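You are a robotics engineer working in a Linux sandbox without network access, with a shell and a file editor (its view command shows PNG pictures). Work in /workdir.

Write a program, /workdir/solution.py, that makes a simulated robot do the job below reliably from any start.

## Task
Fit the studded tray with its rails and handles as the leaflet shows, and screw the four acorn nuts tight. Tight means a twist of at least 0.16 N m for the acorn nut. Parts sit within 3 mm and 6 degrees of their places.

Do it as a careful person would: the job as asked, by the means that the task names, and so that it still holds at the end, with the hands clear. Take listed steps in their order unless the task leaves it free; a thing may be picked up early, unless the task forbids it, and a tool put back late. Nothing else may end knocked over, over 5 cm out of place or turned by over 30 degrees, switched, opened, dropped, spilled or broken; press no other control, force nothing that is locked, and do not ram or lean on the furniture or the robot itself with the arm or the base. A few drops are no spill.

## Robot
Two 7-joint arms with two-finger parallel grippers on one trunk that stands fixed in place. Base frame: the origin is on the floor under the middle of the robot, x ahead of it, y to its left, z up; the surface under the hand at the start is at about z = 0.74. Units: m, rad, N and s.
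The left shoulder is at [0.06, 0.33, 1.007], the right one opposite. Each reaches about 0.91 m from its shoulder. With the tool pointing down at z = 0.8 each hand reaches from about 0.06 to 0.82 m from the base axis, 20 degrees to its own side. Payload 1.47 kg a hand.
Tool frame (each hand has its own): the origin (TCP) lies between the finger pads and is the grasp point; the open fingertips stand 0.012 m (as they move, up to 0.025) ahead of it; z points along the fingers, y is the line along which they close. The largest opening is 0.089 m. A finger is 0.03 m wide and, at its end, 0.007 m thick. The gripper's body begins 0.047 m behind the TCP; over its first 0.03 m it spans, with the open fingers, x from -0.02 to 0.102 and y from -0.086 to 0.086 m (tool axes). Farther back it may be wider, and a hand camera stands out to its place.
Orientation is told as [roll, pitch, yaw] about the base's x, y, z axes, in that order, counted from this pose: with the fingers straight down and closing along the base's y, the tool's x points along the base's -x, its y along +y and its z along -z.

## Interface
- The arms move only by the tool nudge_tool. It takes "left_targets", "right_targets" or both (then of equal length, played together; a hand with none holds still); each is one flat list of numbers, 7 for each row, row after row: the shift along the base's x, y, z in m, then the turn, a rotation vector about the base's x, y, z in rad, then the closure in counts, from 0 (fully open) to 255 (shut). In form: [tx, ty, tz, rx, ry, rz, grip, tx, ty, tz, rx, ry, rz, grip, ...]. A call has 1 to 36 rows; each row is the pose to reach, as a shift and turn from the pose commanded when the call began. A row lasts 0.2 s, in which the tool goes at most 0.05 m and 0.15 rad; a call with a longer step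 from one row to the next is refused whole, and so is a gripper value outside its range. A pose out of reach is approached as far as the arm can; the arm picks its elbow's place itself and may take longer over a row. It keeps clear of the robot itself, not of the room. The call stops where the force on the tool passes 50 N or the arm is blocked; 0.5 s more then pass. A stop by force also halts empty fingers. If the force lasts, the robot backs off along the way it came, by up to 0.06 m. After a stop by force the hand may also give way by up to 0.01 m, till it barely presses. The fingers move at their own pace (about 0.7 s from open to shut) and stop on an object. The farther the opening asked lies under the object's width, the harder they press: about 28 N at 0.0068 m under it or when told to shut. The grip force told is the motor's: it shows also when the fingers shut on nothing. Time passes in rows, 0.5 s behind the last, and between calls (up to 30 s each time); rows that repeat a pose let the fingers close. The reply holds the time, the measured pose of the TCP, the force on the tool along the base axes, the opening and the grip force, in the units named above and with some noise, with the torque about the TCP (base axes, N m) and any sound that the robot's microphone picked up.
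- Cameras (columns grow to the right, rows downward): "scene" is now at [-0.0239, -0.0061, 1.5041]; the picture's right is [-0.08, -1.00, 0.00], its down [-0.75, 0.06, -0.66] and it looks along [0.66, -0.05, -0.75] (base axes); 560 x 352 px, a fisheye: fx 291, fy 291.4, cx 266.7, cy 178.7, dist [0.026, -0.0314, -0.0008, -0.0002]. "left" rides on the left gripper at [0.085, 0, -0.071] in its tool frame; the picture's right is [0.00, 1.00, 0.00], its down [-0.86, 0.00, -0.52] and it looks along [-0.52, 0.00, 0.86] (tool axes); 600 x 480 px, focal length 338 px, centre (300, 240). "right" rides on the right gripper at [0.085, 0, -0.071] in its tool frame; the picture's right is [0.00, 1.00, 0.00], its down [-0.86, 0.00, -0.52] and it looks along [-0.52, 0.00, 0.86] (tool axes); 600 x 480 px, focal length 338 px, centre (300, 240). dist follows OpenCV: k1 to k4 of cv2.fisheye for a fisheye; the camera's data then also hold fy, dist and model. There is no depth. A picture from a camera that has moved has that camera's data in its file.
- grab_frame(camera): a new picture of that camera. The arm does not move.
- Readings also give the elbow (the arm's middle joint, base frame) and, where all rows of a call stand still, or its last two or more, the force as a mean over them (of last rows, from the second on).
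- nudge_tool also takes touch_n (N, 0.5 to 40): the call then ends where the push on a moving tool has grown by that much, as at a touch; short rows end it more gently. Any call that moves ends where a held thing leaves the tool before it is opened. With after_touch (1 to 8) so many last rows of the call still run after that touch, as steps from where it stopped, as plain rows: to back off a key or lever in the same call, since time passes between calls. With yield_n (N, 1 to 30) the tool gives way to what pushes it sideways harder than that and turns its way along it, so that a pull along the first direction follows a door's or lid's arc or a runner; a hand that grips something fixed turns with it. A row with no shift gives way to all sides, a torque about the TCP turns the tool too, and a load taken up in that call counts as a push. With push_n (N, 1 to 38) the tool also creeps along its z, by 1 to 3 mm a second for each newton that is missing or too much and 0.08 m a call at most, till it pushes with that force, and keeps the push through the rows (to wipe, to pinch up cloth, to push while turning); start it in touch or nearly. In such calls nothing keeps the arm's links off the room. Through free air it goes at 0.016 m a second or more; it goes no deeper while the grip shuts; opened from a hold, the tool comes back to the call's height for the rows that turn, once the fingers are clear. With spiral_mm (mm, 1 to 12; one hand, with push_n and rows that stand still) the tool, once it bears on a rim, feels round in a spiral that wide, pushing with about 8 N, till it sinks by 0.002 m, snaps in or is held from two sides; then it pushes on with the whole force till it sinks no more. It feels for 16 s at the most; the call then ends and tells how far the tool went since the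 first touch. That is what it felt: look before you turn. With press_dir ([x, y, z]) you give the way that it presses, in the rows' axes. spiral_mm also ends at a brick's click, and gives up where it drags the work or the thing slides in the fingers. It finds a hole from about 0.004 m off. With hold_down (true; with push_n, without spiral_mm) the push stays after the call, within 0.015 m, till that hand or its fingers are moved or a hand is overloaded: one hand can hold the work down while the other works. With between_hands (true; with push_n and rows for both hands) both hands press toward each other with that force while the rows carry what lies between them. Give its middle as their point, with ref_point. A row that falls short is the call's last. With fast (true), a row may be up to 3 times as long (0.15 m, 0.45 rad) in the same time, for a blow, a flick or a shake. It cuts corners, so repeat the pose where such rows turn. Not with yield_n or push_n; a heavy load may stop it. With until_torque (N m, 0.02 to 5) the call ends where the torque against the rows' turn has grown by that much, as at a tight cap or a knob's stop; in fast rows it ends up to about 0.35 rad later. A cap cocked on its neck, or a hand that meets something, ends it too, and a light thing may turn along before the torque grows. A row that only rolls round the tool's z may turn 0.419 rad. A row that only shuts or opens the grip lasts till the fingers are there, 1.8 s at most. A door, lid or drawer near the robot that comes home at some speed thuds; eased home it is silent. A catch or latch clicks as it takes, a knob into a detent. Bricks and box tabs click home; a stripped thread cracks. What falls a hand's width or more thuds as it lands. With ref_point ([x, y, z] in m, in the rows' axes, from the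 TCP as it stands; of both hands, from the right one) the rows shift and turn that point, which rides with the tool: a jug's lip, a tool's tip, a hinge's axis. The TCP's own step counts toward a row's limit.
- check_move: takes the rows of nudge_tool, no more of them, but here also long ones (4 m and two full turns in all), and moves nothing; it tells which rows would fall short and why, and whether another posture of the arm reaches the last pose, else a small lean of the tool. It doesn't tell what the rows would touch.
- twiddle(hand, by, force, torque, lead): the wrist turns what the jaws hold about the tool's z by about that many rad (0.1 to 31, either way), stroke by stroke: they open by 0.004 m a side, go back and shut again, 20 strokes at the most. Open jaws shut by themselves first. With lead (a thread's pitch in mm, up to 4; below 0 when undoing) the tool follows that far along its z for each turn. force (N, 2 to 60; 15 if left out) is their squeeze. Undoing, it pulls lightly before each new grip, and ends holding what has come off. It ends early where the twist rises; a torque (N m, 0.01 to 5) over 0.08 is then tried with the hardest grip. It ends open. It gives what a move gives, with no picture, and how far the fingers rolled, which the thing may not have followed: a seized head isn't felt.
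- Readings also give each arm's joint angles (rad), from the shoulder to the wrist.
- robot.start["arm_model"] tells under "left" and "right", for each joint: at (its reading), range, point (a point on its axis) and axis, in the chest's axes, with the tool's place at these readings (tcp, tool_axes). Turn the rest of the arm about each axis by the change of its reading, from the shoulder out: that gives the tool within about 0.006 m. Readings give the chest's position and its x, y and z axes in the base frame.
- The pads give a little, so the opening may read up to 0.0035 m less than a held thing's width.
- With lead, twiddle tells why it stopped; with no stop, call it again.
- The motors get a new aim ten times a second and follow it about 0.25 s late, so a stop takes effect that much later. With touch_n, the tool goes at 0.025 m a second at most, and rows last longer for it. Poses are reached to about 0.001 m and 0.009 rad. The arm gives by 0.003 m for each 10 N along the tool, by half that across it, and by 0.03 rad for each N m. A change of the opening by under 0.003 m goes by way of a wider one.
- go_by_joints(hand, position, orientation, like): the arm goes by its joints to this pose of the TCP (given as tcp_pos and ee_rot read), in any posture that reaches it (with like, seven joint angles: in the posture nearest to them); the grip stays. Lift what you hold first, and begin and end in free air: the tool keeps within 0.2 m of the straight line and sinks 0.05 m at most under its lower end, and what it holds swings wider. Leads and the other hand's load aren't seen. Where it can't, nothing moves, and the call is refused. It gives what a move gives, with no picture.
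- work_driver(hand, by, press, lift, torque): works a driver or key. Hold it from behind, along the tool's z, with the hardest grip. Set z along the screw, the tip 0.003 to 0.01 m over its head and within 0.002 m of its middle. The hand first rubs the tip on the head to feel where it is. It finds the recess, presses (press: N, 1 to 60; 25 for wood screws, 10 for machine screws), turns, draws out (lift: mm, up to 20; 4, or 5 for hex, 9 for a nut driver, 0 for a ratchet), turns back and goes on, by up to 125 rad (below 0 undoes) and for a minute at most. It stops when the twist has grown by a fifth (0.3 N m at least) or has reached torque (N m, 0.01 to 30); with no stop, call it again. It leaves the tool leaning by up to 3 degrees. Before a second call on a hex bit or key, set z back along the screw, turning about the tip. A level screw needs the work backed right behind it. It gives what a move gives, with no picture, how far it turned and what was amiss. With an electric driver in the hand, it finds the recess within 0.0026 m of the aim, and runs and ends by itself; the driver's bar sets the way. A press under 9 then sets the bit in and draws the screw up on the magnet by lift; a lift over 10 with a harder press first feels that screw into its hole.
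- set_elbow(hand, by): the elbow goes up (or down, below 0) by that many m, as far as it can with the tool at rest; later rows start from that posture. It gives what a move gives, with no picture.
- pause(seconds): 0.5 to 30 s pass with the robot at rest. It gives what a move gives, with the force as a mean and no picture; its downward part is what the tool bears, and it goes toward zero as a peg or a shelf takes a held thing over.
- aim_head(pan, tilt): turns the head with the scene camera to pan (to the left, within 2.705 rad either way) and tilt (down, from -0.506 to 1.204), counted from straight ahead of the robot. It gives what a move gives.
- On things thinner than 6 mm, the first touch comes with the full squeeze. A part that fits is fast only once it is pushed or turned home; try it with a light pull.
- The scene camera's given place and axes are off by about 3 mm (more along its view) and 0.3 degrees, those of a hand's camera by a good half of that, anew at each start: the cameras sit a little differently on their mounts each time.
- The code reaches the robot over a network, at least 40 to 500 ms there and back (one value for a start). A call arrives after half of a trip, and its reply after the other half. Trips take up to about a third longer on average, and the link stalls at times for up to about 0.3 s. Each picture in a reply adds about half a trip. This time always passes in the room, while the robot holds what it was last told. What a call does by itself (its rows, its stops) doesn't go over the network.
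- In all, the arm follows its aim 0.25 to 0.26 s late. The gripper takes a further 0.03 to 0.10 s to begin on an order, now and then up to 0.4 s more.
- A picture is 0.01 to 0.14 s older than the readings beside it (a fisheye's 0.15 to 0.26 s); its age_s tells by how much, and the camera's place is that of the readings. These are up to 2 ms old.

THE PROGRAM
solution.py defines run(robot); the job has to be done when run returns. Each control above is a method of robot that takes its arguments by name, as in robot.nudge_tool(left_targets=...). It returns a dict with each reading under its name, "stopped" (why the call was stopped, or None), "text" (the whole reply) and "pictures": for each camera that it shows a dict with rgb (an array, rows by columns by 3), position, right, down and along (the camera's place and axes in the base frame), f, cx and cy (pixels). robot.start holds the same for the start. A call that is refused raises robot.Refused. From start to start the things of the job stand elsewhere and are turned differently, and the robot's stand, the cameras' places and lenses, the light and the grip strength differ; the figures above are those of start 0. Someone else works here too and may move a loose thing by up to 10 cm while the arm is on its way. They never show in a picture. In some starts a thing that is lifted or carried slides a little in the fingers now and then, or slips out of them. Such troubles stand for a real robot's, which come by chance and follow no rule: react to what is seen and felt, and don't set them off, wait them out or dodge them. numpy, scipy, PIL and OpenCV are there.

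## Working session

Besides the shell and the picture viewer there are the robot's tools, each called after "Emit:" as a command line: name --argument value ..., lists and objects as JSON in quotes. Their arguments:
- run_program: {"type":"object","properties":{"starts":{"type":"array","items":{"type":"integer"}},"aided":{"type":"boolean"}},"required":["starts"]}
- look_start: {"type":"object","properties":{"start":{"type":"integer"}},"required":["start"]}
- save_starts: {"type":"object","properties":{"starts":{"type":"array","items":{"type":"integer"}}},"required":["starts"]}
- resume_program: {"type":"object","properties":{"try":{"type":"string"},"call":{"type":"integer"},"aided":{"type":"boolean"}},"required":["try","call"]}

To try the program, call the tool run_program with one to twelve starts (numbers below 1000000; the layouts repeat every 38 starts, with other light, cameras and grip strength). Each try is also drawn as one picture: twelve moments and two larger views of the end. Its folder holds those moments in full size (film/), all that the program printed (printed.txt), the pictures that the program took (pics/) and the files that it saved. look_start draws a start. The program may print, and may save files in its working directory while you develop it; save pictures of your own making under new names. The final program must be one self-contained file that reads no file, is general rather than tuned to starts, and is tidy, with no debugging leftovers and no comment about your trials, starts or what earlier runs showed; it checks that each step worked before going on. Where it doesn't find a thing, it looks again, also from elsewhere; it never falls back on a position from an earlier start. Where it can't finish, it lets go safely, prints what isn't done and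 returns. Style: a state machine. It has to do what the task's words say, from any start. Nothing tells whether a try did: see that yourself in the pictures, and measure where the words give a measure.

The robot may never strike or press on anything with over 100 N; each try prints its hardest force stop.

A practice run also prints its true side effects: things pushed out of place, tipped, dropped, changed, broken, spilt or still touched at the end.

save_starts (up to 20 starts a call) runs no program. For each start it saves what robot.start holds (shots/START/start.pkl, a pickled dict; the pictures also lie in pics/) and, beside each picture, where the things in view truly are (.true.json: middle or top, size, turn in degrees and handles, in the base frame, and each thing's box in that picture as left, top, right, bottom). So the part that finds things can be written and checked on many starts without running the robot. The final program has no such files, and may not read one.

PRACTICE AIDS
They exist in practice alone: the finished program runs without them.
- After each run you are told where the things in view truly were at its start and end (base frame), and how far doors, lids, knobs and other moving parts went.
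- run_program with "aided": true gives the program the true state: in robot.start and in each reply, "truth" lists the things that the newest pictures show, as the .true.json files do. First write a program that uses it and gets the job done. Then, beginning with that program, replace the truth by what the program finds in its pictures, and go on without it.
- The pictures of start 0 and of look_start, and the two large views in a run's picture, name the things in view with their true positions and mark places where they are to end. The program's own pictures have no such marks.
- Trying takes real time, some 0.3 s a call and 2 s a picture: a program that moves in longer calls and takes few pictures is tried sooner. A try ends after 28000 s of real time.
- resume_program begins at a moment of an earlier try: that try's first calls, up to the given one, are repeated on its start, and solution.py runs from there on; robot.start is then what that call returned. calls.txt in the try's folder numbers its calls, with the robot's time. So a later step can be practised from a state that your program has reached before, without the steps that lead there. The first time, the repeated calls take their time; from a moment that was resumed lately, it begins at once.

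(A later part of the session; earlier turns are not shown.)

```bash
cd /workdir && cat src/d_terrain.py src/e_planner.py
```

```text
# ---------------------------------------------------------------- keeping clear

def skin(pieces, spacing):
    """Points all over the surfaces of convex pieces."""
    points = []
    for piece in pieces:
        for corners in piece[ConvexHull(piece, qhull_options='QJ').simplices]:
            n = int(2 * np.linalg.norm(corners - np.roll(corners, 1, 0), axis=1).max() / spacing) + 1
            points.append(np.array([(i, j, n - i - j) for i in range(n + 1) for j in range(n + 1 - i)]) @ corners / n)
    points = np.vstack(points)
    kept = np.unique(np.round(points / spacing), axis=0, return_index=True)[1]
    return np.vstack([points[kept], *pieces])


@functools.lru_cache
def gripper_skin(gap_mm):
    """Points on the corners of the fingers, all over them, and on the body."""
    pieces = gripper(gap_mm * MM)
    return np.vstack(pieces[:4]), skin(pieces[:4], 6 * MM), skin(pieces[4:], 18 * MM)


class Terrain:
    """The height of whatever stands on the table, as maps in which it is widened by three margins."""

    def __init__(self, clutter, things):
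        heights = np.zeros(SPACE.size[::-1], np.float32)
        for piece in sorted((piece for thing in things for piece in thing.solid()), key=lambda piece: piece[:, 2].max()):
            fill(heights, [SPACE.cells(piece)], piece[:, 2].max())
        self.tight = np.maximum(cv2.dilate(heights, disc(3)), cv2.erode(clutter, disc(5)))
        self.roomy, self.wide = (cv2.dilate(np.maximum(heights, clutter), disc(size)) for size in (11, 21))

    def clearance(self, points, p, R, heights, floor=0.0):
        """How far each of the points that ride with the poses stays above a map, and above a floor."""
        placed = np.float32(points) @ np.float32(np.swapaxes(R, -1, -2)) + np.float32(p[..., None, :])
        return placed[..., 2] - np.maximum(SPACE.lookup(heights, placed), floor)

    def crowding(self, p, R, gap):
        """How tight a spot the open hand is in: 0 with room all round, infinite where it would touch."""
        corners, fingers, body = gripper_skin(round(gap / MM))
        crowding = np.full(len(p), np.inf)
        clear = np.arange(len(p))
        for points, heights, margin in ((corners, self.tight, MM), (body, self.wide, 2 * MM), (fingers, self.tight, MM)):
            clear = clear[self.clearance(points, p[clear], R[clear], heights).min(axis=-1) > margin]
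        crowding[clear] = 2 * np.cbrt(np.mean(self.clearance(fingers, p[clear], R[clear], self.roomy) < MM, axis=-1))
        crowding[clear] += np.clip(0.3 - 20 * self.clearance(body, p[clear], R[clear], self.wide).min(axis=-1), 0, 1)
        return crowding

    def headroom(self, p, R, gap, load=()):
        """How far a travelling hand with its load stays above all things, seen or not."""
        corners, fingers, body = gripper_skin(round(gap / MM))
        return self.clearance(np.vstack([corners, fingers[::4], body, *load]), p, R, self.wide, 0.805).min(axis=-1)

    def travel(self, arm, p, R, load=()):
        """Takes the hand up, across by the lowest easy way, leaning or upright, and down to the pose."""
        if np.linalg.norm(p - arm.p) + np.linalg.norm(R - arm.R) < 0.03:
            return
        headroom = self.headroom(arm.p, arm.R, arm.gap, load)
        if headroom < 0:
            arm.go((arm.p + (0.015 - headroom) * UP, arm.R))
        arm.raise_elbow()
        direct = arm.route((p, R), step=0.01, swing=0.03)
        middle, slant = direct[len(direct) // 2]
        upright = arm.route((middle, turn(lean(slant[:, 2], -UP)) @ slant), (p, R), step=0.01, swing=0.03)
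        ways = []
        for route, pull in itertools.product((direct, upright), (0, 0.05, 0.1, 0.2, -0.08)):
            places, axes = map(np.array, zip((arm.p, arm.R), *route))
            if len(places) > 12:
                places += pull * np.sin(np.linspace(0, np.pi, len(places)))[:, None] * unit((arm.shoulder - places) * [1, 1, 0])
            level = np.max(places[:, 2] - self.headroom(places, axes, arm.gap, load)) + 0.015
            places[:, 2] = np.maximum(places[:, 2], level)
            ease = np.minimum(arm.ease(places, axes), 0.4)
            ways.append((ease.min() + ease.mean() - 3 * level - abs(pull) - 0.003 * len(places), list(zip(places, axes))))
        way = max(ways, key=lambda rated: rated[0])[1]
        rise = [way[0]] * 2 * bool(way[0][0][2] > arm.p[2] + 0.002)
        descent = [way[-1], (p, R)] * bool(way[-1][0][2] > p[2] + 0.002)
        arm.go(*rise, *way[:0:-4][::-1], *descent)

    def viewpoint(self, arm, target, distance, dislike):
        """An easy, near pose whose camera has the target in sight, or None.

        dislike rates the direction from the target to the camera, and the hand's twist, in rows of travel.
        """
        leans = [(0.0, 0.0)] + list(itertools.product((0.22, 0.44, 0.66, 0.85), circle(12)))
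        tilts = np.array([turn(slant * heading(bearing + np.pi / 2)) for slant, bearing in leans])
        R = (tilts[:, None] @ np.array([tool_axes(side, 0.43) for side in circle(16)])).reshape(-1, 3, 3)
        back = np.repeat(tilts[..., 2], 16, axis=0)
        p = target + distance * back - R @ [0.085, 0, -0.071]
        ease, twist = arm.ease(p, R), arm.posture(p, R)[3]
        swing = np.hypot(twist - arm.posture(arm.p, arm.R)[3], angle_between(R[..., 2], arm.R[:, 2]))
        rows = np.maximum(np.linalg.norm(p - arm.p, axis=1) / 0.04, swing / 0.13)
        sight = target + np.linspace(0.025, 0.1, 30)[:, None, None] * back
        hidden = np.any(sight[..., 2] < SPACE.lookup(self.roomy, sight), axis=0)
        cost = rows + dislike(back, twist) + 30 * hidden + 30 * np.maximum(0.6 - ease, 0)
        cost[(ease < 0.1) | (self.headroom(p, R, arm.gap) < 0.02)] = np.inf
        return (p[cost.argmin()], R[cost.argmin()]) if cost.min() < np.inf else None


# ---------------------------------------------------------------- choosing grips and places

Hold = collections.namedtuple('Hold', 'xs z half inset width rolls')
Grip = collections.namedtuple('Grip', 'held merit lean width')
Goal = collections.namedtuple('Goal', 'thing merit seat')
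Plan = collections.namedtuple('Plan', 'merit arm gap grip source goal')

HOLDS = {'baluster': Hold((0,), 0, (0, 0, 12.7), 0.4, 17.5, (0,)),
         'rail': Hold((0, 30, 52), 0, (6, 0, 0), 1.5, 13, (0, 0.25, 0.35, 0.45)),
         'handle': Hold((0,), 38.3, (6, 0, 0), 3, 15.5, (0, 0.25, 0.5, 1.4, 1.6)),
         'nut': Hold((0,), -2.5, (0, 0, 5.5), 0.4, 25, (0,))}
TIGHT_SPOT_HOLDS = {'baluster': Hold((0,), 0, (6, 0, 0), 3, 28, (np.pi / 2,)),
                    'rail': Hold((0, 30, 52), 0, (6, 0, 0), 3, 8, (np.pi / 2,)),
                    'handle': Hold((74,), 0, (4, 0, 0), 3, 8, (np.pi / 2,)),
                    'nut': Hold((0,), -1, (0, 0, 0), 3, 29, (0.4, 0.8, 1.2))}
SWING = 0.6


def either_way(values):
    return sorted({sign * value for value in values for sign in (1, -1)})


@functools.lru_cache
def grips(kind, hold):
    """The ways to have a part between the pads, each with the part's pose in the tool frame."""
    pitches = np.arange(-16, 17) * 0.15 if kind in SMALL else np.arange(-4, 5) * 0.2
    found = []
    for x, pitch, roll in itertools.product(either_way(hold.xs), pitches, either_way(hold.rolls)):
        R = (turn([roll, 0, 0]) @ turn([0, pitch, 0]) @ TOOL_DOWN).T
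        for depth, offset in itertools.product((0.5, 2, 3.5, 5, 6.5, 8, 11), (0, 4, -4, 8, -8)):
            place = np.array([offset, 0, 25 - depth]) * MM
            contacts = place / MM + np.outer((-1, 0, 1), R @ hold.half)
            inset = np.median(np.minimum(25 - contacts[:, 2], 15 - abs(contacts[:, 0])))
            if inset > (3 if roll else hold.inset):
                merit = 0.2 * min(inset, 7 if kind == 'handle' else 5) - 0.02 * (abs(offset) + abs(x) + depth)
                held = Thing(kind, place - R @ [x, 0, hold.z] * MM, R)
                found.append(Grip(held, merit - 0.5 * np.hypot(pitch, roll), (pitch, roll), hold.width * MM))
    return found


def fitting_grips(kind):
    """The grips to fit a part in: a rail flat on the pads, a nut nearly straight and with the fingertips above its foot."""
    if kind != 'nut':
        return [grip for grip in grips(kind, HOLDS[kind]) if kind != 'rail' or not grip.lean[1]]
    return [grip._replace(merit=-8 * abs(grip.lean[0])) for grip in grips(kind, HOLDS[kind])
            if abs(grip.lean[0]) < 0.35 and abs(grip.held.local(25 * MM * UP) + 6 * MM * UP).max() < 1.2 * MM]


def twins(thing, count=24):
    """The poses in which a thing looks the same."""
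    spins = circle(count if thing.kind in SMALL else 2)
    return [Thing(thing.kind, thing.p, thing.R @ turn(UP * spin)) for spin in spins]


def sources(part):
    """The poses that a loose part may be taken to have; a baluster has no upper end."""
    return [Goal(Thing(part.kind, twin.p, twin.R @ turn([flip, 0, 0])), 0, None)
            for twin in twins(part) for flip in ((0, np.pi) if part.kind == 'baluster' else (0,))]


def seat_goals(tray, seats):
    """Poses on the studs; a baluster may be let go above its seat, a nut is rated in the middle of a late stroke."""
    goals = []
    for seat in seats:
        thing = SEATS[seat].carried(tray.p, tray.R)
        for lift in {'baluster': (0, 0.012, 0.025), 'nut': (0.002,)}.get(thing.kind, (0,)):
            goals += [Goal(twin, -30 * lift, seat) for twin in twins(thing.moved(UP * lift), 2 if thing.kind == 'nut' else 16)]
    return goals


def better_ways(part):
    """Rated ways to set a part down, none of them worse than how it lies; from a slight tilt it rights itself."""
    tilts = {'rail': {0: 0, 14: -0.3, 22: -0.4}, 'handle': {0: 0, 7: -1}}.get(part.kind, {0: 0, 12: -0.5, 22: -1.5})
    tilts.update({tilt: -3 - tilt / 50 for tilt in RESTS[part.kind][1:] if np.radians(tilt + 10) < part.tilt})
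    return [(turn(np.radians([0, tilt, 0] if part.kind in SMALL else [tilt, 0, 0])), tilts[abs(tilt)]) for tilt in either_way(tilts)]


def rest_goals(part, ways, terrain, board, arms):
    """Poses on free spots of the felt, the roomier and the better in reach of both arms the better."""
    kind, grid = part.kind, Grid(board.p, (0.2, 0.32), 4 * MM)
    points = grid.points() + FELT * UP
    free = np.all(np.abs(board.local(points)[..., :2]) < [0.2, 0.32], axis=-1) & (SPACE.lookup(terrain.tight, points) < FELT + MM)
    room = cv2.distanceTransform(np.uint8(free), cv2.DIST_L2, 5) * grid.cell
    shared = np.minimum(*(arm.ease(points + 0.08 * UP, tool_axes(0)) for arm in arms))
    merit = 25 * np.minimum(room, 0.06) + np.clip(shared, -2, 0.6)
    merit[(room < 0.022) | np.any(np.abs(board.local(points)[..., :2]) > [0.155, 0.275], axis=-1)] = -np.inf
    axes = [(turn(UP * yaw) @ R, rating) for R, rating in ways for yaw in circle(12)]
    shapes = [(Thing(kind, -R[:, 2] * HOLDS[kind].z * MM, R).resting(0), rating) for R, rating in axes]
    bodies = [np.vstack([np.linspace(piece[0], piece[-1], 12) for piece in shape.solid()] + shape.solid()) for shape, _ in shapes]
    goals = []
    while merit.max() > -np.inf and len(goals) < 6 * len(shapes):
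        cell = np.unravel_index(merit.argmax(), merit.shape)
        goals += [Goal(shape.moved(points[cell]), merit[cell] + rating, None) for (shape, rating), body in zip(shapes, bodies)
                  if np.all(np.abs(SPACE.lookup(terrain.wide, body + points[cell]) - FELT) < MM)]
        merit[np.linalg.norm(points - points[cell], axis=-1) < 0.05] = -np.inf
    return [goal for goal in goals if apart(goal.thing.p, part.p) > 0.04 or abs(goal.thing.tilt - part.tilt) > 0.4]


def footing(tray, board):
    """How far inside the board's edges each stud stands, and with it the foot below it."""
    return np.min([0.18, 0.3] - np.abs(board.local(STUDS @ tray.R.T + tray.p)[:, :2]), axis=1)


def safer_footing(tray, board, terrain):
    """The worst placed stud, and the shift of it that best brings the tray onto the board without pushing anything."""
    corner = tray.R @ STUDS[footing(tray, board).argmin()]
    rim = tray.local(skin(tray.outline(), 5 * MM))

    def merit(shift):
        spin = np.cross(corner, shift) / (2 * corner @ corner)
        moved = tray.moved(shift - np.cross(spin, corner), spin)
        pushing = np.count_nonzero(SPACE.lookup(terrain.roomy, rim @ moved.R.T + moved.p) > FELT + MM)
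        return min(footing(moved, board).min(), 0.012) - 0.15 * np.linalg.norm(shift) - 3 * MM * pushing ** 0.5

    return tray.p + corner, max((reach * heading(way) for reach in np.arange(0, 0.045, 0.004) for way in circle(24)), key=merit)


def best_goals(arm, terrain, gap, options, goals, luck):
    """For each grip the merit of the best goal that the hand can get to, and that goal."""
    merit = np.array([goal.merit for goal in goals]) + luck * np.random.rand(len(options), len(goals))
    R = np.array([goal.thing.R for goal in goals]) @ np.array([grip.held.R.T for grip in options])[:, None]
    places = np.array([goal.thing.p for goal in goals]) + 0 * merit[..., None]
    p = places - dot(R, np.array([grip.held.p for grip in options])[:, None, None])
    live = R[..., 2, 2] < 0.1
    screwing = goals[0].thing.kind == 'nut' and goals[0].seat is not None
    ease = np.ones_like(merit)
    for swing, back in ((SWING, 0), (-SWING, 0), (SWING, 0.02)) if screwing else ((0, 0), (0, 0.02)):
        swung = turn(swing * UP)
        hand = places[live] + (p - places - back * R[..., 2])[live] @ swung.T + 2 * back * UP
        ease[live] = np.minimum(ease[live], arm.ease(hand, swung @ R[live]))
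        live &= ease > 0
    merit = np.where(live, merit + np.minimum(ease, 0.7), -np.inf)
    best, chosen = np.full(len(options), -np.inf), np.zeros(len(options), int)
    while True:
        rows = np.flatnonzero(merit.max(axis=1) > best)
        if not len(rows):
            return best, [goals[k] for k in chosen]
        columns = merit[rows].argmax(axis=1)
        rated = merit[rows, columns] - terrain.crowding(p[rows, columns], R[rows, columns], gap)
        chosen[rows] = np.where(rated > best[rows], columns, chosen[rows])
        best[rows], merit[rows, columns] = np.maximum(best[rows], rated), -np.inf


def plan_move(part, options, goals, arms, terrain, luck):
    """The best way for one of the arms, the first if it does as well, to take the part to one of the goals."""
    plans = []
    for spare in (8 * MM, 4 * MM):
        gap = options[0].width + spare
        for preference, arm in enumerate(arms if goals and not plans else ()):
            merits, starts = best_goals(arm, terrain, gap, options, sources(part), luck)
            picks = sorted(((merit + grip.merit - 0.2 * preference, grip, start.thing)
                            for merit, grip, start in zip(merits, options, starts) if merit > -np.inf), key=lambda pick: -pick[0])
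            for k in range(0, len(picks), 60):
                if picks[k][0] + max(goal.merit for goal in goals) + 0.7 > max([plan.merit for plan in plans], default=-np.inf):
                    ends = zip(*best_goals(arm, terrain, gap, [grip for _, grip, _ in picks[k:k + 60]], goals, luck))
                    plans += [Plan(merit + more, arm, gap, grip, start, goal)
                              for (merit, grip, start), (more, goal) in zip(picks[k:], ends) if more > -np.inf]
    return max(plans, key=lambda plan: plan.merit, default=None)


def plan_step(part, seats, board, tray, arms, terrain, luck):
    """A move to a seat; failing that, to a better way up or a better place; failing that, out of a tight spot."""
    kind, plan = part.kind, None
    plain = grips(kind, HOLDS[kind])
    if seats and (kind != 'nut' or part.tilt < 0.1):
        plan = plan_move(part, fitting_grips(kind), seat_goals(tray, seats), arms, terrain, luck)
    if not plan:
        plan = plan_move(part, plain, rest_goals(part, better_ways(part), terrain, board, arms), arms, terrain, luck)
    for options in plain, grips(kind, TIGHT_SPOT_HOLDS[kind]):
        if not plan:
            goals = rest_goals(part, [(source.thing.R, 0) for source in sources(part)], terrain, board, arms)
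            plan = plan_move(part, options, goals, arms, terrain, luck)
    return plan
```

```bash
cd /workdir && cat src/f_job.py
```

```text
# ---------------------------------------------------------------- the job

SURVEY = [(0.3, (0, 0.4)), (0.25, (0.4, 0)), (0.2, (0, 0)), (0.25, (-0.45, 0)), (0.25, (0, -0.45)), (0, (0, 0.2))]
HEAD_POSES = [(0.0, 0.95), (0.3, 0.8), (-0.3, 1.1)]
SPIRAL = [0.67 * MM * k ** 0.5 * heading(3 * k ** 0.5) for k in range(1, 43)]
BACK_OFF, THREAD, NUT_GAP = 25 * MM, 6.5 * MM, 31 * MM
TIGHT = 0.16
PATIENCE = 15


class Job:
    """A state machine: each state is a method that does one step, checks it and returns the next state."""

    def __init__(self, robot):
        self.link = Link(robot)
        self.arms = [Arm(self.link, 'left'), Arm(self.link, 'right')]
        self.board = self.tray = self.part = self.plan = self.held = None
        self.clutter = np.full(SPACE.size[::-1], TABLE, np.float32)
        self.loose, self.filled, self.unchecked, self.slack = [], set(), set(), set()
        self.surveys, self.setbacks, self.calibrated, self.stale = 0, collections.Counter(), False, True

    def run(self, state=None):
        state = state or self.choose
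        while state:
            note('==', state.__name__, self.link.state['clock'], self.arm.name)  #DEV
            try:
                state = state()
            except (Trouble, ValueError, cv2.error) as trouble:
                print(f'{state.__name__}: {trouble}')
                note('!!!!', state.__name__, trouble)  #DEV
                self.setbacks[self.due] += 1
                state = self.recover if self.setbacks[self.due] < PATIENCE + 4 else self.finish
            dump(self)  #DEV

    # ------------------------------------------------------------ what is known

    @property
    def arm(self):
        return self.arms[0]

    @property
    def unfinished(self):
        return [seat.kind for k, seat in enumerate(SEATS) if k not in self.filled or k in self.slack]

    @property
    def due(self):
        """The kind of part that the leaflet asks for next."""
        return next(iter(self.unfinished), None)

    def seated(self, seats):
        return [SEATS[k].carried(self.tray.p, self.tray.R) for k in seats]

    def others(self):
        """All parts but the one that is being dealt with."""
        return [part for part in self.loose if part is not self.part] + self.seated(self.filled)

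    def terrain(self, parts=None):
        parts = self.loose + self.seated(self.filled) if parts is None else parts
        return Terrain(self.clutter, [thing for thing in (self.board, self.tray) if thing] + parts)

    def plan_part(self):
        seats = [k for k, seat in enumerate(SEATS) if seat.kind == self.part.kind == self.due and k not in self.filled]
        luck = 0.01 + 0.1 * self.setbacks[self.due]
        return plan_step(self.part, seats, self.board, self.tray, self.arms, self.terrain(self.others()), luck)

    # ------------------------------------------------------------ moves that several states share

    def park(self, arm):
        self.terrain().travel(arm, *arm.parking)

    def use(self, arm):
        if arm is not self.arm:
            self.park(self.arm)
            self.arms.reverse()

    def backed_off(self, p, R):
        """For a hand's pose: the place a little back along the fingers, and the one over that, above all things."""
        back = p - BACK_OFF * R[:, 2]
        return back, back + max(0.005 - self.terrain().headroom(back, R, Arm.OPEN), 0.01) * UP

    def withdraw(self):
        self.arm.go(*[(place, self.arm.R) for place in self.backed_off(self.arm.p, self.arm.R)])

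    def reach(self, p, R, gap):
        """Brings the open fingers from above to a pose, feeling their way."""
        self.arm.grip(gap)
        for place, within in (self.backed_off(p, R)[0], 1.2 * MM), (p, 0.7 * MM):
            if self.arm.creep(place, R, 3) and np.linalg.norm(self.arm.p - place) > 3 * MM:
                raise Trouble('something is in the way of the fingers')
            self.arm.settle(place, R, within)

    def let_go(self):
        self.arm.grip(self.plan.gap)
        self.held = None
        self.withdraw()

    def work_down(self, way, enough, lowest):
        """Presses the part down till the hand rests low enough or gets to its lowest; while it hangs, it follows the way."""
        arm, sank = self.arm, np.inf
        while arm.p[2] > lowest and (sank > MM or arm.p[2] > enough):
            if sank > MM:
                poses = [(arm.p, arm.R)] * min(int((arm.p[2] - lowest) / (3 * MM)) + 2, 14)
            elif way:
                poses, way = way[:6], way[6:]
            else:
                raise Trouble(f'the {self.held.kind} does not go onto its stud')
            sank = arm.press(poses)
            note('  press', len(way), 'sank %.1f over %.1f' % (sank / MM, (arm.p[2] - lowest) / MM), np.round((arm.p - self.held.frame_at(self.plan.goal.thing)[0])[:2] / MM, 1), arm.reading('contact_force'))  #DEV
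            if not arm.holding:
                raise Trouble(f'the {self.held.kind} has left the fingers')

    def see(self, terrain, target, distance, dislike):
        """A list with a view of the target, empty if the hand has no place to see it from."""
        self.arm.gap = Arm.OPEN
        pose = terrain.viewpoint(self.arm, target, distance, dislike)
        if pose is None:
            return []
        terrain.travel(self.arm, *pose)
        return [self.arm.look()]

    def see_around(self, targets, distance, slant):
        """Views of the targets, each from another side."""
        views, sides, terrain = [], [], self.terrain()

        def dislike(back, _):
            nearest = np.min([angle_between(back, side) for side in sides + [-UP]], axis=0)
            return 50 * abs(angle_between(back, UP) - slant) + 80 * np.maximum(1.4 * slant - nearest, 0)

        for target in targets:
            views += self.see(terrain, target, distance, dislike)
            sides += [unit(view.position - target) for view in views[-1:]]
        return views

    def track_tray(self, views):
        """Checks the tray's pose in the views, and takes it anew from more views if it has shifted."""
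        for more in (0, 3):
            views = views + self.see_around([self.tray.p + 0.04 * (-1) ** k * self.tray.R[:, 0] for k in range(more)], 0.23, 0.3)
            sightings = [(view, *sight_tray(view.without(self.seated(self.filled)), self.tray)) for view in views]
            sightings = [sighting for sighting in sightings if sighting[1].score >= 15]
            if sightings:
                tray = fit_rings([(view, marks) for view, _, marks in sightings], sightings[0][1])
                shift = np.linalg.norm(self.tray.local(STUDS @ tray.R.T + tray.p) - STUDS, axis=1).max()
                note('  tray', more, len(sightings), tray.score, tray.cover, 'shift %.2f' % (shift / MM), error(tray))  #DEV
                if tray.score >= 30 and tray.cover >= 6 and (more or shift < 0.6 * MM):
                    self.tray = tray if more else self.tray
                    return
        self.stale = True
        raise Trouble('the tray is not where it was')

    # ------------------------------------------------------------ states

    def choose(self):
        """Takes up the next part that is due or, if none can be got at, one that lies in its way."""
        if self.setbacks[self.due] > PATIENCE:
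            return self.finish
        if self.stale or self.unchecked or self.slack:
            return self.survey if self.stale else self.confirm if self.unchecked else self.return_to_nut
        if not self.due:
            return self.finish
        if not self.filled and self.surveys < 4 and footing(self.tray, self.board).min() < 2 * MM:
            return self.secure_tray
        wanted = [part for part in self.loose if part.kind == self.due]
        near = [part for part in self.loose if part not in wanted and any(apart(part.p, one.p) < 0.1 for one in wanted)]
        for self.part in wanted + near:
            plan = self.plan_part()
            if plan:
                self.use(plan.arm)
                return self.inspect
        self.stale = True
        raise Trouble(f'no hand can get at a {self.due}' if wanted else f'no loose {self.due} is in sight')

    def survey(self):
        """Finds the board, the tray, the things around them and the loose parts; each survey looks from other places."""
        self.surveys += 1
        for arm in self.arms:
            self.park(arm)
        pan, tilt = HEAD_POSES[(self.surveys - 1) % len(HEAD_POSES)]
        self.link.call('aim_head', pan=pan, tilt=tilt)
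        scene = View(self.link.call('grab_frame', camera='scene')['pictures']['scene'])
        board = find_slab([scene], Grid((0.6, 0), (0.45, 0.7), 5 * MM), 'board', FELT)
        note('  board', board.cover, board.p)  #DEV
        if board.cover < 0.15:
            raise Trouble('the board is not in sight')
        views, sightings, terrain = [], [], self.terrain()
        for arm in list(self.arms):
            self.use(arm)
            for y, (ahead, aside) in SURVEY:
                wish = turn(UP * (self.surveys - 1)) @ unit([ahead, aside * arm.side, 1])
                views += self.see(terrain, board.p + [0, y * arm.side, 0], 0.38, lambda back, _: 100 * angle_between(back, wish))
            tray = find_slab(views, Grid(board.p, (0.24, 0.4), 4 * MM), 'tray', TRAY_FLOOR)
            for k, wish in enumerate(() if self.calibrated else np.linspace(-2, 2, 6) * arm.side):
                for view in self.see(terrain, tray.p + 0.05 * (-1) ** k * tray.R[:, 0], 0.23, lambda back, twist:
                                     30 * abs(twist - wish) + 30 * abs(angle_between(back, UP) - 0.44 * (k % 3 == 1))):
                    sightings.append((view, sight_tray(view, tray)[1]))
        keep('survey', views)  #DEV
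        if self.calibrated:
            self.tray = min(twins(tray), key=lambda twin: np.linalg.norm(twin.R - self.tray.R))
            self.track_tray([])
        else:
            self.calibrate(sightings, tray)
        for view in views:
            view.place(view.arm.mount)
        self.board = Match(views, board, 0.02, len(views)).fit(board, LEVEL, [UP], (4, 2, 1, 0.5))
        self.board.R = self.board.R @ turn(UP * np.pi * (self.board.R[0, 0] < 0))
        self.clutter = find_clutter(views, self.board)
        self.loose = find_parts(views, self.board, self.tray, self.clutter, self.seated(self.filled))
        self.loose.sort(key=lambda part: (part.cover < 0.3, -round(part.tilt), part.p[0] if part.kind == 'rail' else -part.p[1]))
        for part in self.loose: note('  found', part.kind, round(np.degrees(part.tilt)), '%.2f' % part.cover, part.p, error(part))  #DEV
        self.stale = False
        return self.choose

    def calibrate(self, sightings, tray):
        """Finds how the cameras sit on the hands, from close views of the tray."""
        tray = fit_rings(sightings, tray, self.arms)
        note('  calibrated', tray.score, sum(len(marks) for _, marks in sightings), error(tray), *[arm.mount * 1000 for arm in self.arms])  #DEV
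        if tray.score < max(200, 0.8 * sum(len(marks) for _, marks in sightings)):
            for arm in self.arms:
                arm.mount = np.zeros(9)
            raise Trouble('the cameras do not agree on the tray')
        self.tray, self.calibrated = tray, True

    def secure_tray(self):
        """Takes a corner of the tray that overhangs the board by its stud, lifts it a little and slides it onto the board."""
        self.stale = True
        stud, shift = safer_footing(self.tray, self.board, Terrain(self.clutter, [self.board] + self.loose))
        grasp = Thing('baluster', stud + 0.025 * UP)
        plan = plan_move(grasp, fitting_grips('baluster'), sources(grasp), self.arms, self.terrain(), 0.01)
        if not plan:
            raise Trouble('no hand can get at the stud')
        self.use(plan.arm)
        arm, (p, R) = plan.arm, plan.grip.held.frame_at(plan.source)
        self.terrain().travel(arm, self.backed_off(p + 0.02 * UP, R)[1], R)
        self.reach(p, R, plan.gap)
        arm.grip(0)
        note('  secure', footing(self.tray, self.board) / MM, shift / MM, plan.grip.lean, arm.width, arm.reading('contact_force'))  #DEV
        if not 3 * MM < arm.width < 8 * MM:
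            raise Trouble('the fingers did not get the stud')
        arm.follow(arm.route((p + 3 * MM * UP, R), (p + 3 * MM * UP + shift, R), (p + shift, R), step=3 * MM))
        note('  secured', arm.width, arm.reading('contact_force'), arm.reading('wrist_torque'))  #DEV
        arm.grip(plan.gap)
        self.withdraw()
        return self.choose

    def inspect(self):
        """Looks at the part from close by, to tell what it is and just how it lies."""
        guess = self.part
        reach = {'rail': 0.07, 'handle': 0.03}.get(guess.kind, 0)
        views = self.see_around([guess.p + k * reach * guess.R[:, 0] for k in (1, 0, -1)], 0.2, 0.7 if guess.kind in SMALL else 0.45)
        views = [view.without(self.others()) for view in views]
        part = recognise(views, guess, levels_under(guess, self.board, self.tray), (1.5, 0.7, 0.3))
        note('  seen', part.kind, round(np.degrees(part.tilt)), '%.2f' % part.cover, part.p, error(part), 'moved %.1f' % (apart(part.p, guess.p) / MM), len(views))  #DEV
        keep('inspect', views, part=(part.kind, part.p, part.R))  #DEV
        self.loose.remove(guess)
        if len(views) < 2 or part.cover < 0.35 or not plausible(part, views):
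            self.stale = sum(other.kind == guess.kind for other in self.loose) < self.unfinished.count(guess.kind)
            raise Trouble(f'the {guess.kind} is not where it was')
        self.part = part
        self.loose.insert(0, part)
        self.plan = self.plan_part() if part.kind == guess.kind and apart(part.p, guess.p) < 0.015 else None
        if not self.plan:
            self.setbacks[self.due] += 0.5
            return self.choose
        note('  plan', self.plan.arm.name, '%.2f' % self.plan.merit, 'gap', self.plan.gap, 'lean', np.array(self.plan.grip.lean), 'held', self.plan.grip.held.p / MM, 'seat', self.plan.goal.seat, self.plan.goal.thing.p, round(np.degrees(self.plan.goal.thing.tilt)))  #DEV
        return self.pick

    def pick(self):
        """Takes a last look from above the part, goes down round it and grips it."""
        plan, part = self.plan, self.part
        self.use(plan.arm)
        arm, (p, R) = plan.arm, plan.grip.held.frame_at(plan.source)
        self.terrain().travel(arm, self.backed_off(p, R)[1], R)
        view = arm.look().without(self.others())
        keep('hover', [view], part=(part.kind, part.p, part.R))  #DEV
        now = Match([view], part, 0.015).fit(part, LEVEL, [], (2, 1, 0.5))
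        note('  hover %.2f' % now.cover, (now.p - part.p) @ R / MM, 'pose', arm.reading('joint angles'), 'ease %.2f' % arm.ease(p, R))  #DEV
        if now.cover < 0.2 or apart(now.p, part.p) > 3 * MM:
            raise Trouble(f'the {part.kind} has moved')
        self.reach(p, R, plan.gap)
        shift = (p - arm.p) @ arm.R * [1, 0, 1]
        arm.grip(max(plan.grip.width - 0.011, 0))
        note('  gripped', arm.width, 'shift', shift / MM, arm.reading('contact_force'), arm.reading('grip_force'))  #DEV
        if abs(arm.width - plan.grip.width) > 1 * MM + 0.13 * plan.grip.width:
            raise Trouble(f'the fingers did not get the {part.kind}')
        self.loose.remove(part)
        self.held = plan.grip.held.moved(shift)
        return self.carry

    def carry(self):
        """Brings the part above its goal and, before it is fitted, looks whether it still lies in the fingers as it did."""
        arm, goal = self.arm, self.plan.goal
        p, R = self.held.frame_at(goal.thing)
        rise = 0.025 if goal.seat is None else STUD_TOP + 0.015 - goal.thing.foot
        droop = 0.6 if self.held.kind == 'handle' and abs(self.held.p[0]) > 0.05 else 0.08
        load = skin(self.held.solid(), 8 * MM)
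        self.terrain().travel(arm, p + rise * UP, R, [load @ turn([0, angle, 0]) for angle in (-droop, droop)])
        if not arm.holding:
            raise Trouble(f'the {self.held.kind} has left the fingers')
        if goal.seat is None:
            return self.set_down
        part, view = self.held.carried(arm.p, arm.R), arm.look()
        keep('held', [view], part=(self.held.kind, self.held.p, self.held.R))  #DEV
        log_held(self, view)  #DEV
        if Match([view], part, 0.015).rate(part).cover < 0.2:
            raise Trouble(f'the {part.kind} has slid in the fingers')
        return self.start_nut if part.kind == 'nut' else self.slide_on

    def set_down(self):
        """Lowers the part till it touches, and lets go."""
        arm, goal = self.arm, self.plan.goal.thing
        arm.lower(self.held.frame_at(goal)[0][2] - 0.03)
        part = self.held.carried(arm.p, arm.R)
        note('  set down', (part.p - goal.p) / MM, arm.width)  #DEV
        self.loose.insert(0, part if part.tilt > 0.5 or part.kind not in SMALL else Thing(part.kind, part.p))
        self.setbacks[self.due] += 0.4
        self.let_go()
        return self.choose

    def slide_on(self):
        """Slides a baluster, rail or handle down its studs and lets it go there."""
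        arm, goal, kind = self.arm, self.plan.goal, self.held.kind
        p, R = self.held.frame_at(goal.thing)
        top = p[2] + STUD_TOP - goal.thing.foot
        arm.settle(np.append(p[:2], top + 0.005), R)
        way = [(p + step, turn(0.012 * np.sin(k) * (kind != 'baluster') * UP) @ R) for k, step in enumerate(SPIRAL)]
        if kind == 'baluster':
            self.work_down(way, top - 0.02, p[2])
        else:
            self.work_down(way, p[2] + 3 * MM, p[2] - 5 * MM)
            if arm.p[2] < p[2] - 4 * MM:
                raise Trouble(f'the {kind} finds nothing to rest on')
        self.filled.add(goal.seat)
        self.unchecked.add(goal.seat)
        self.let_go()
        return self.choose

    def start_nut(self):
        """Lands the nut a little aside on its stud's tip, and slides it over till it drops onto the thread."""
        arm, goal = self.arm, self.plan.goal
        p, R = self.held.frame_at(goal.thing.moved(0, SWING * UP))
        top = p[2] + STUD_TOP - goal.thing.foot
        arm.settle(np.append(p[:2], top + 0.004) + 5 * MM * R[:, 1], R)
        self.work_down([], np.inf, top - 0.008)
        if arm.p[2] < top - 0.007:
            raise Trouble('the nut does not meet its stud')
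        way = [p + k * MM * R[:, 1] for k in (4, 3, 2, 1, 0, 0)] + [p + step for step in SPIRAL]
        self.work_down([(place, R) for place in way], arm.p[2] - 1.3 * MM, top - 0.012)
        self.filled.add(goal.seat)
        self.slack.add(goal.seat)
        self.held = None
        return self.screw

    def return_to_nut(self):
        """Puts the open fingers round a nut that is on its stud but not tight."""
        seat = min(self.slack)
        nut, = self.seated([seat])
        self.plan = plan_move(nut, fitting_grips('nut'), seat_goals(self.tray, [seat]), self.arms, self.terrain(), 0.3)
        if not self.plan:
            raise Trouble('no hand can get at the nut on its stud')
        self.use(self.plan.arm)
        p, R = self.plan.grip.held.frame_at(self.plan.goal.thing)
        self.terrain().travel(self.arm, self.backed_off(p, R)[1], R)
        self.reach(p, R, self.plan.gap)
        return self.screw

    def screw(self):
        """Turns the nut in strokes that stay clear of the handle's leg, till it withstands the twist in mid-stroke."""
        arm, grip, goal = self.arm, self.plan.grip, self.plan.goal
        middle = grip.held.frame_at(goal.thing)[1]
        place = np.append(grip.held.carried(arm.p, arm.R).p[:2], goal.thing.p[2])
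        twist, proofs = 0.0, 0

        def arc(p, R, end, rows):
            turns = [turn((end - rotvec(R @ middle.T)[2]) * k / rows * UP) for k in range(1, rows + 1)]
            return [(p + (R - T @ R) @ grip.held.p, T @ R) for T in turns]

        for stroke in range(55):
            start, snug = (arm.p, arm.R), twist > TIGHT / 2
            if stroke or not arm.holding:
                arm.play([start] + arc(*start, SWING, 3), [NUT_GAP] * 4, fast=True)
                start = grip.held.frame_at(Thing('nut', place, turn(SWING * UP) @ goal.thing.R))
            poses = [start] * 2 + arc(*start, 0 if snug else -SWING, 9)
            stopped = arm.play(poses, [arm.gap] + [grip.width - 0.011] * 10, until_torque=2.5 * TIGHT)
            twist = arm.reading('wrist_torque')[2]
            note('  stroke', stroke, '%.2f' % rotvec(arm.R @ middle.T)[2], np.round((grip.held.carried(arm.p, arm.R).p - goal.thing.p) / MM, 1), arm.reading('contact_force'), arm.reading('wrist_torque'), arm.width, self.link.state['clock'], stopped or '') if stroke % 10 == 0 or stopped or snug or twist > TIGHT / 2 else 0  #DEV
            if not arm.holding or stopped and 'torque' not in stopped:
                raise Trouble(f'the stroke went wrong: {stopped or "the nut is gone"}')
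            proofs = proofs + (twist > 1.15 * TIGHT) if snug else 0
            if proofs == 2:
                self.slack.remove(goal.seat)
                self.unchecked.add(goal.seat)
                self.let_go()
                return self.choose
        raise Trouble('the nut does not get tight')

    def confirm(self):
        """Looks whether a part sits on its seat and the tray is still in place."""
        seat = min(self.unchecked)
        views = self.see_around([(self.seated([seat])[0].p + self.tray.p) / 2] * 2, 0.23, 0.45)
        self.track_tray(views)
        part = self.seated([seat])[0].moved(THREAD / 2 * UP * (seat in self.slack))
        Match(views, part, 0.015).rate(part)
        log_confirm(self, views, seat, part)  #DEV
        self.unchecked.remove(seat)
        if part.cover < 0.25:
            self.filled.remove(seat)
            self.slack.discard(seat)
            self.stale = True
            raise Trouble(f'the {part.kind} is not on its seat')
        return self.choose

    def recover(self):
        """Puts back what the hand still holds, or else frees the hand and notes what has to be looked at again."""
        arm, goal = self.arm, self.plan and self.plan.goal
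        if self.held:
            self.stale = True
            if not arm.holding and goal.seat is not None and apart(self.held.carried(arm.p, arm.R).p, goal.thing.p) < 0.015:
                self.filled.add(goal.seat)
                self.unchecked.add(goal.seat)
                self.slack.update([goal.seat] if self.held.kind == 'nut' else [])
            elif arm.holding and goal.thing is not self.plan.source:
                self.plan = self.plan._replace(goal=Goal(self.plan.source, 0, None))
                return self.carry
            elif arm.holding:
                arm.lower(TABLE + 0.02)
        self.held = None
        self.unchecked |= self.slack
        self.loose.sort(key=lambda part: part is self.part)
        if arm.gap < Arm.OPEN:
            arm.grip(arm.width + 8 * MM)
            self.withdraw()
        return self.choose

    def finish(self):
        """Takes the hands away and tells what is left to do."""
        for arm in self.arms:
            with contextlib.suppress(Trouble):
                self.park(arm)
        left = collections.Counter(self.unfinished)
        print('Not done: ' + ', '.join(f'{count} x {kind}' for kind, count in left.items()) if left else 'The tray is done.')


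def run(robot):
    Job(robot).run()
```

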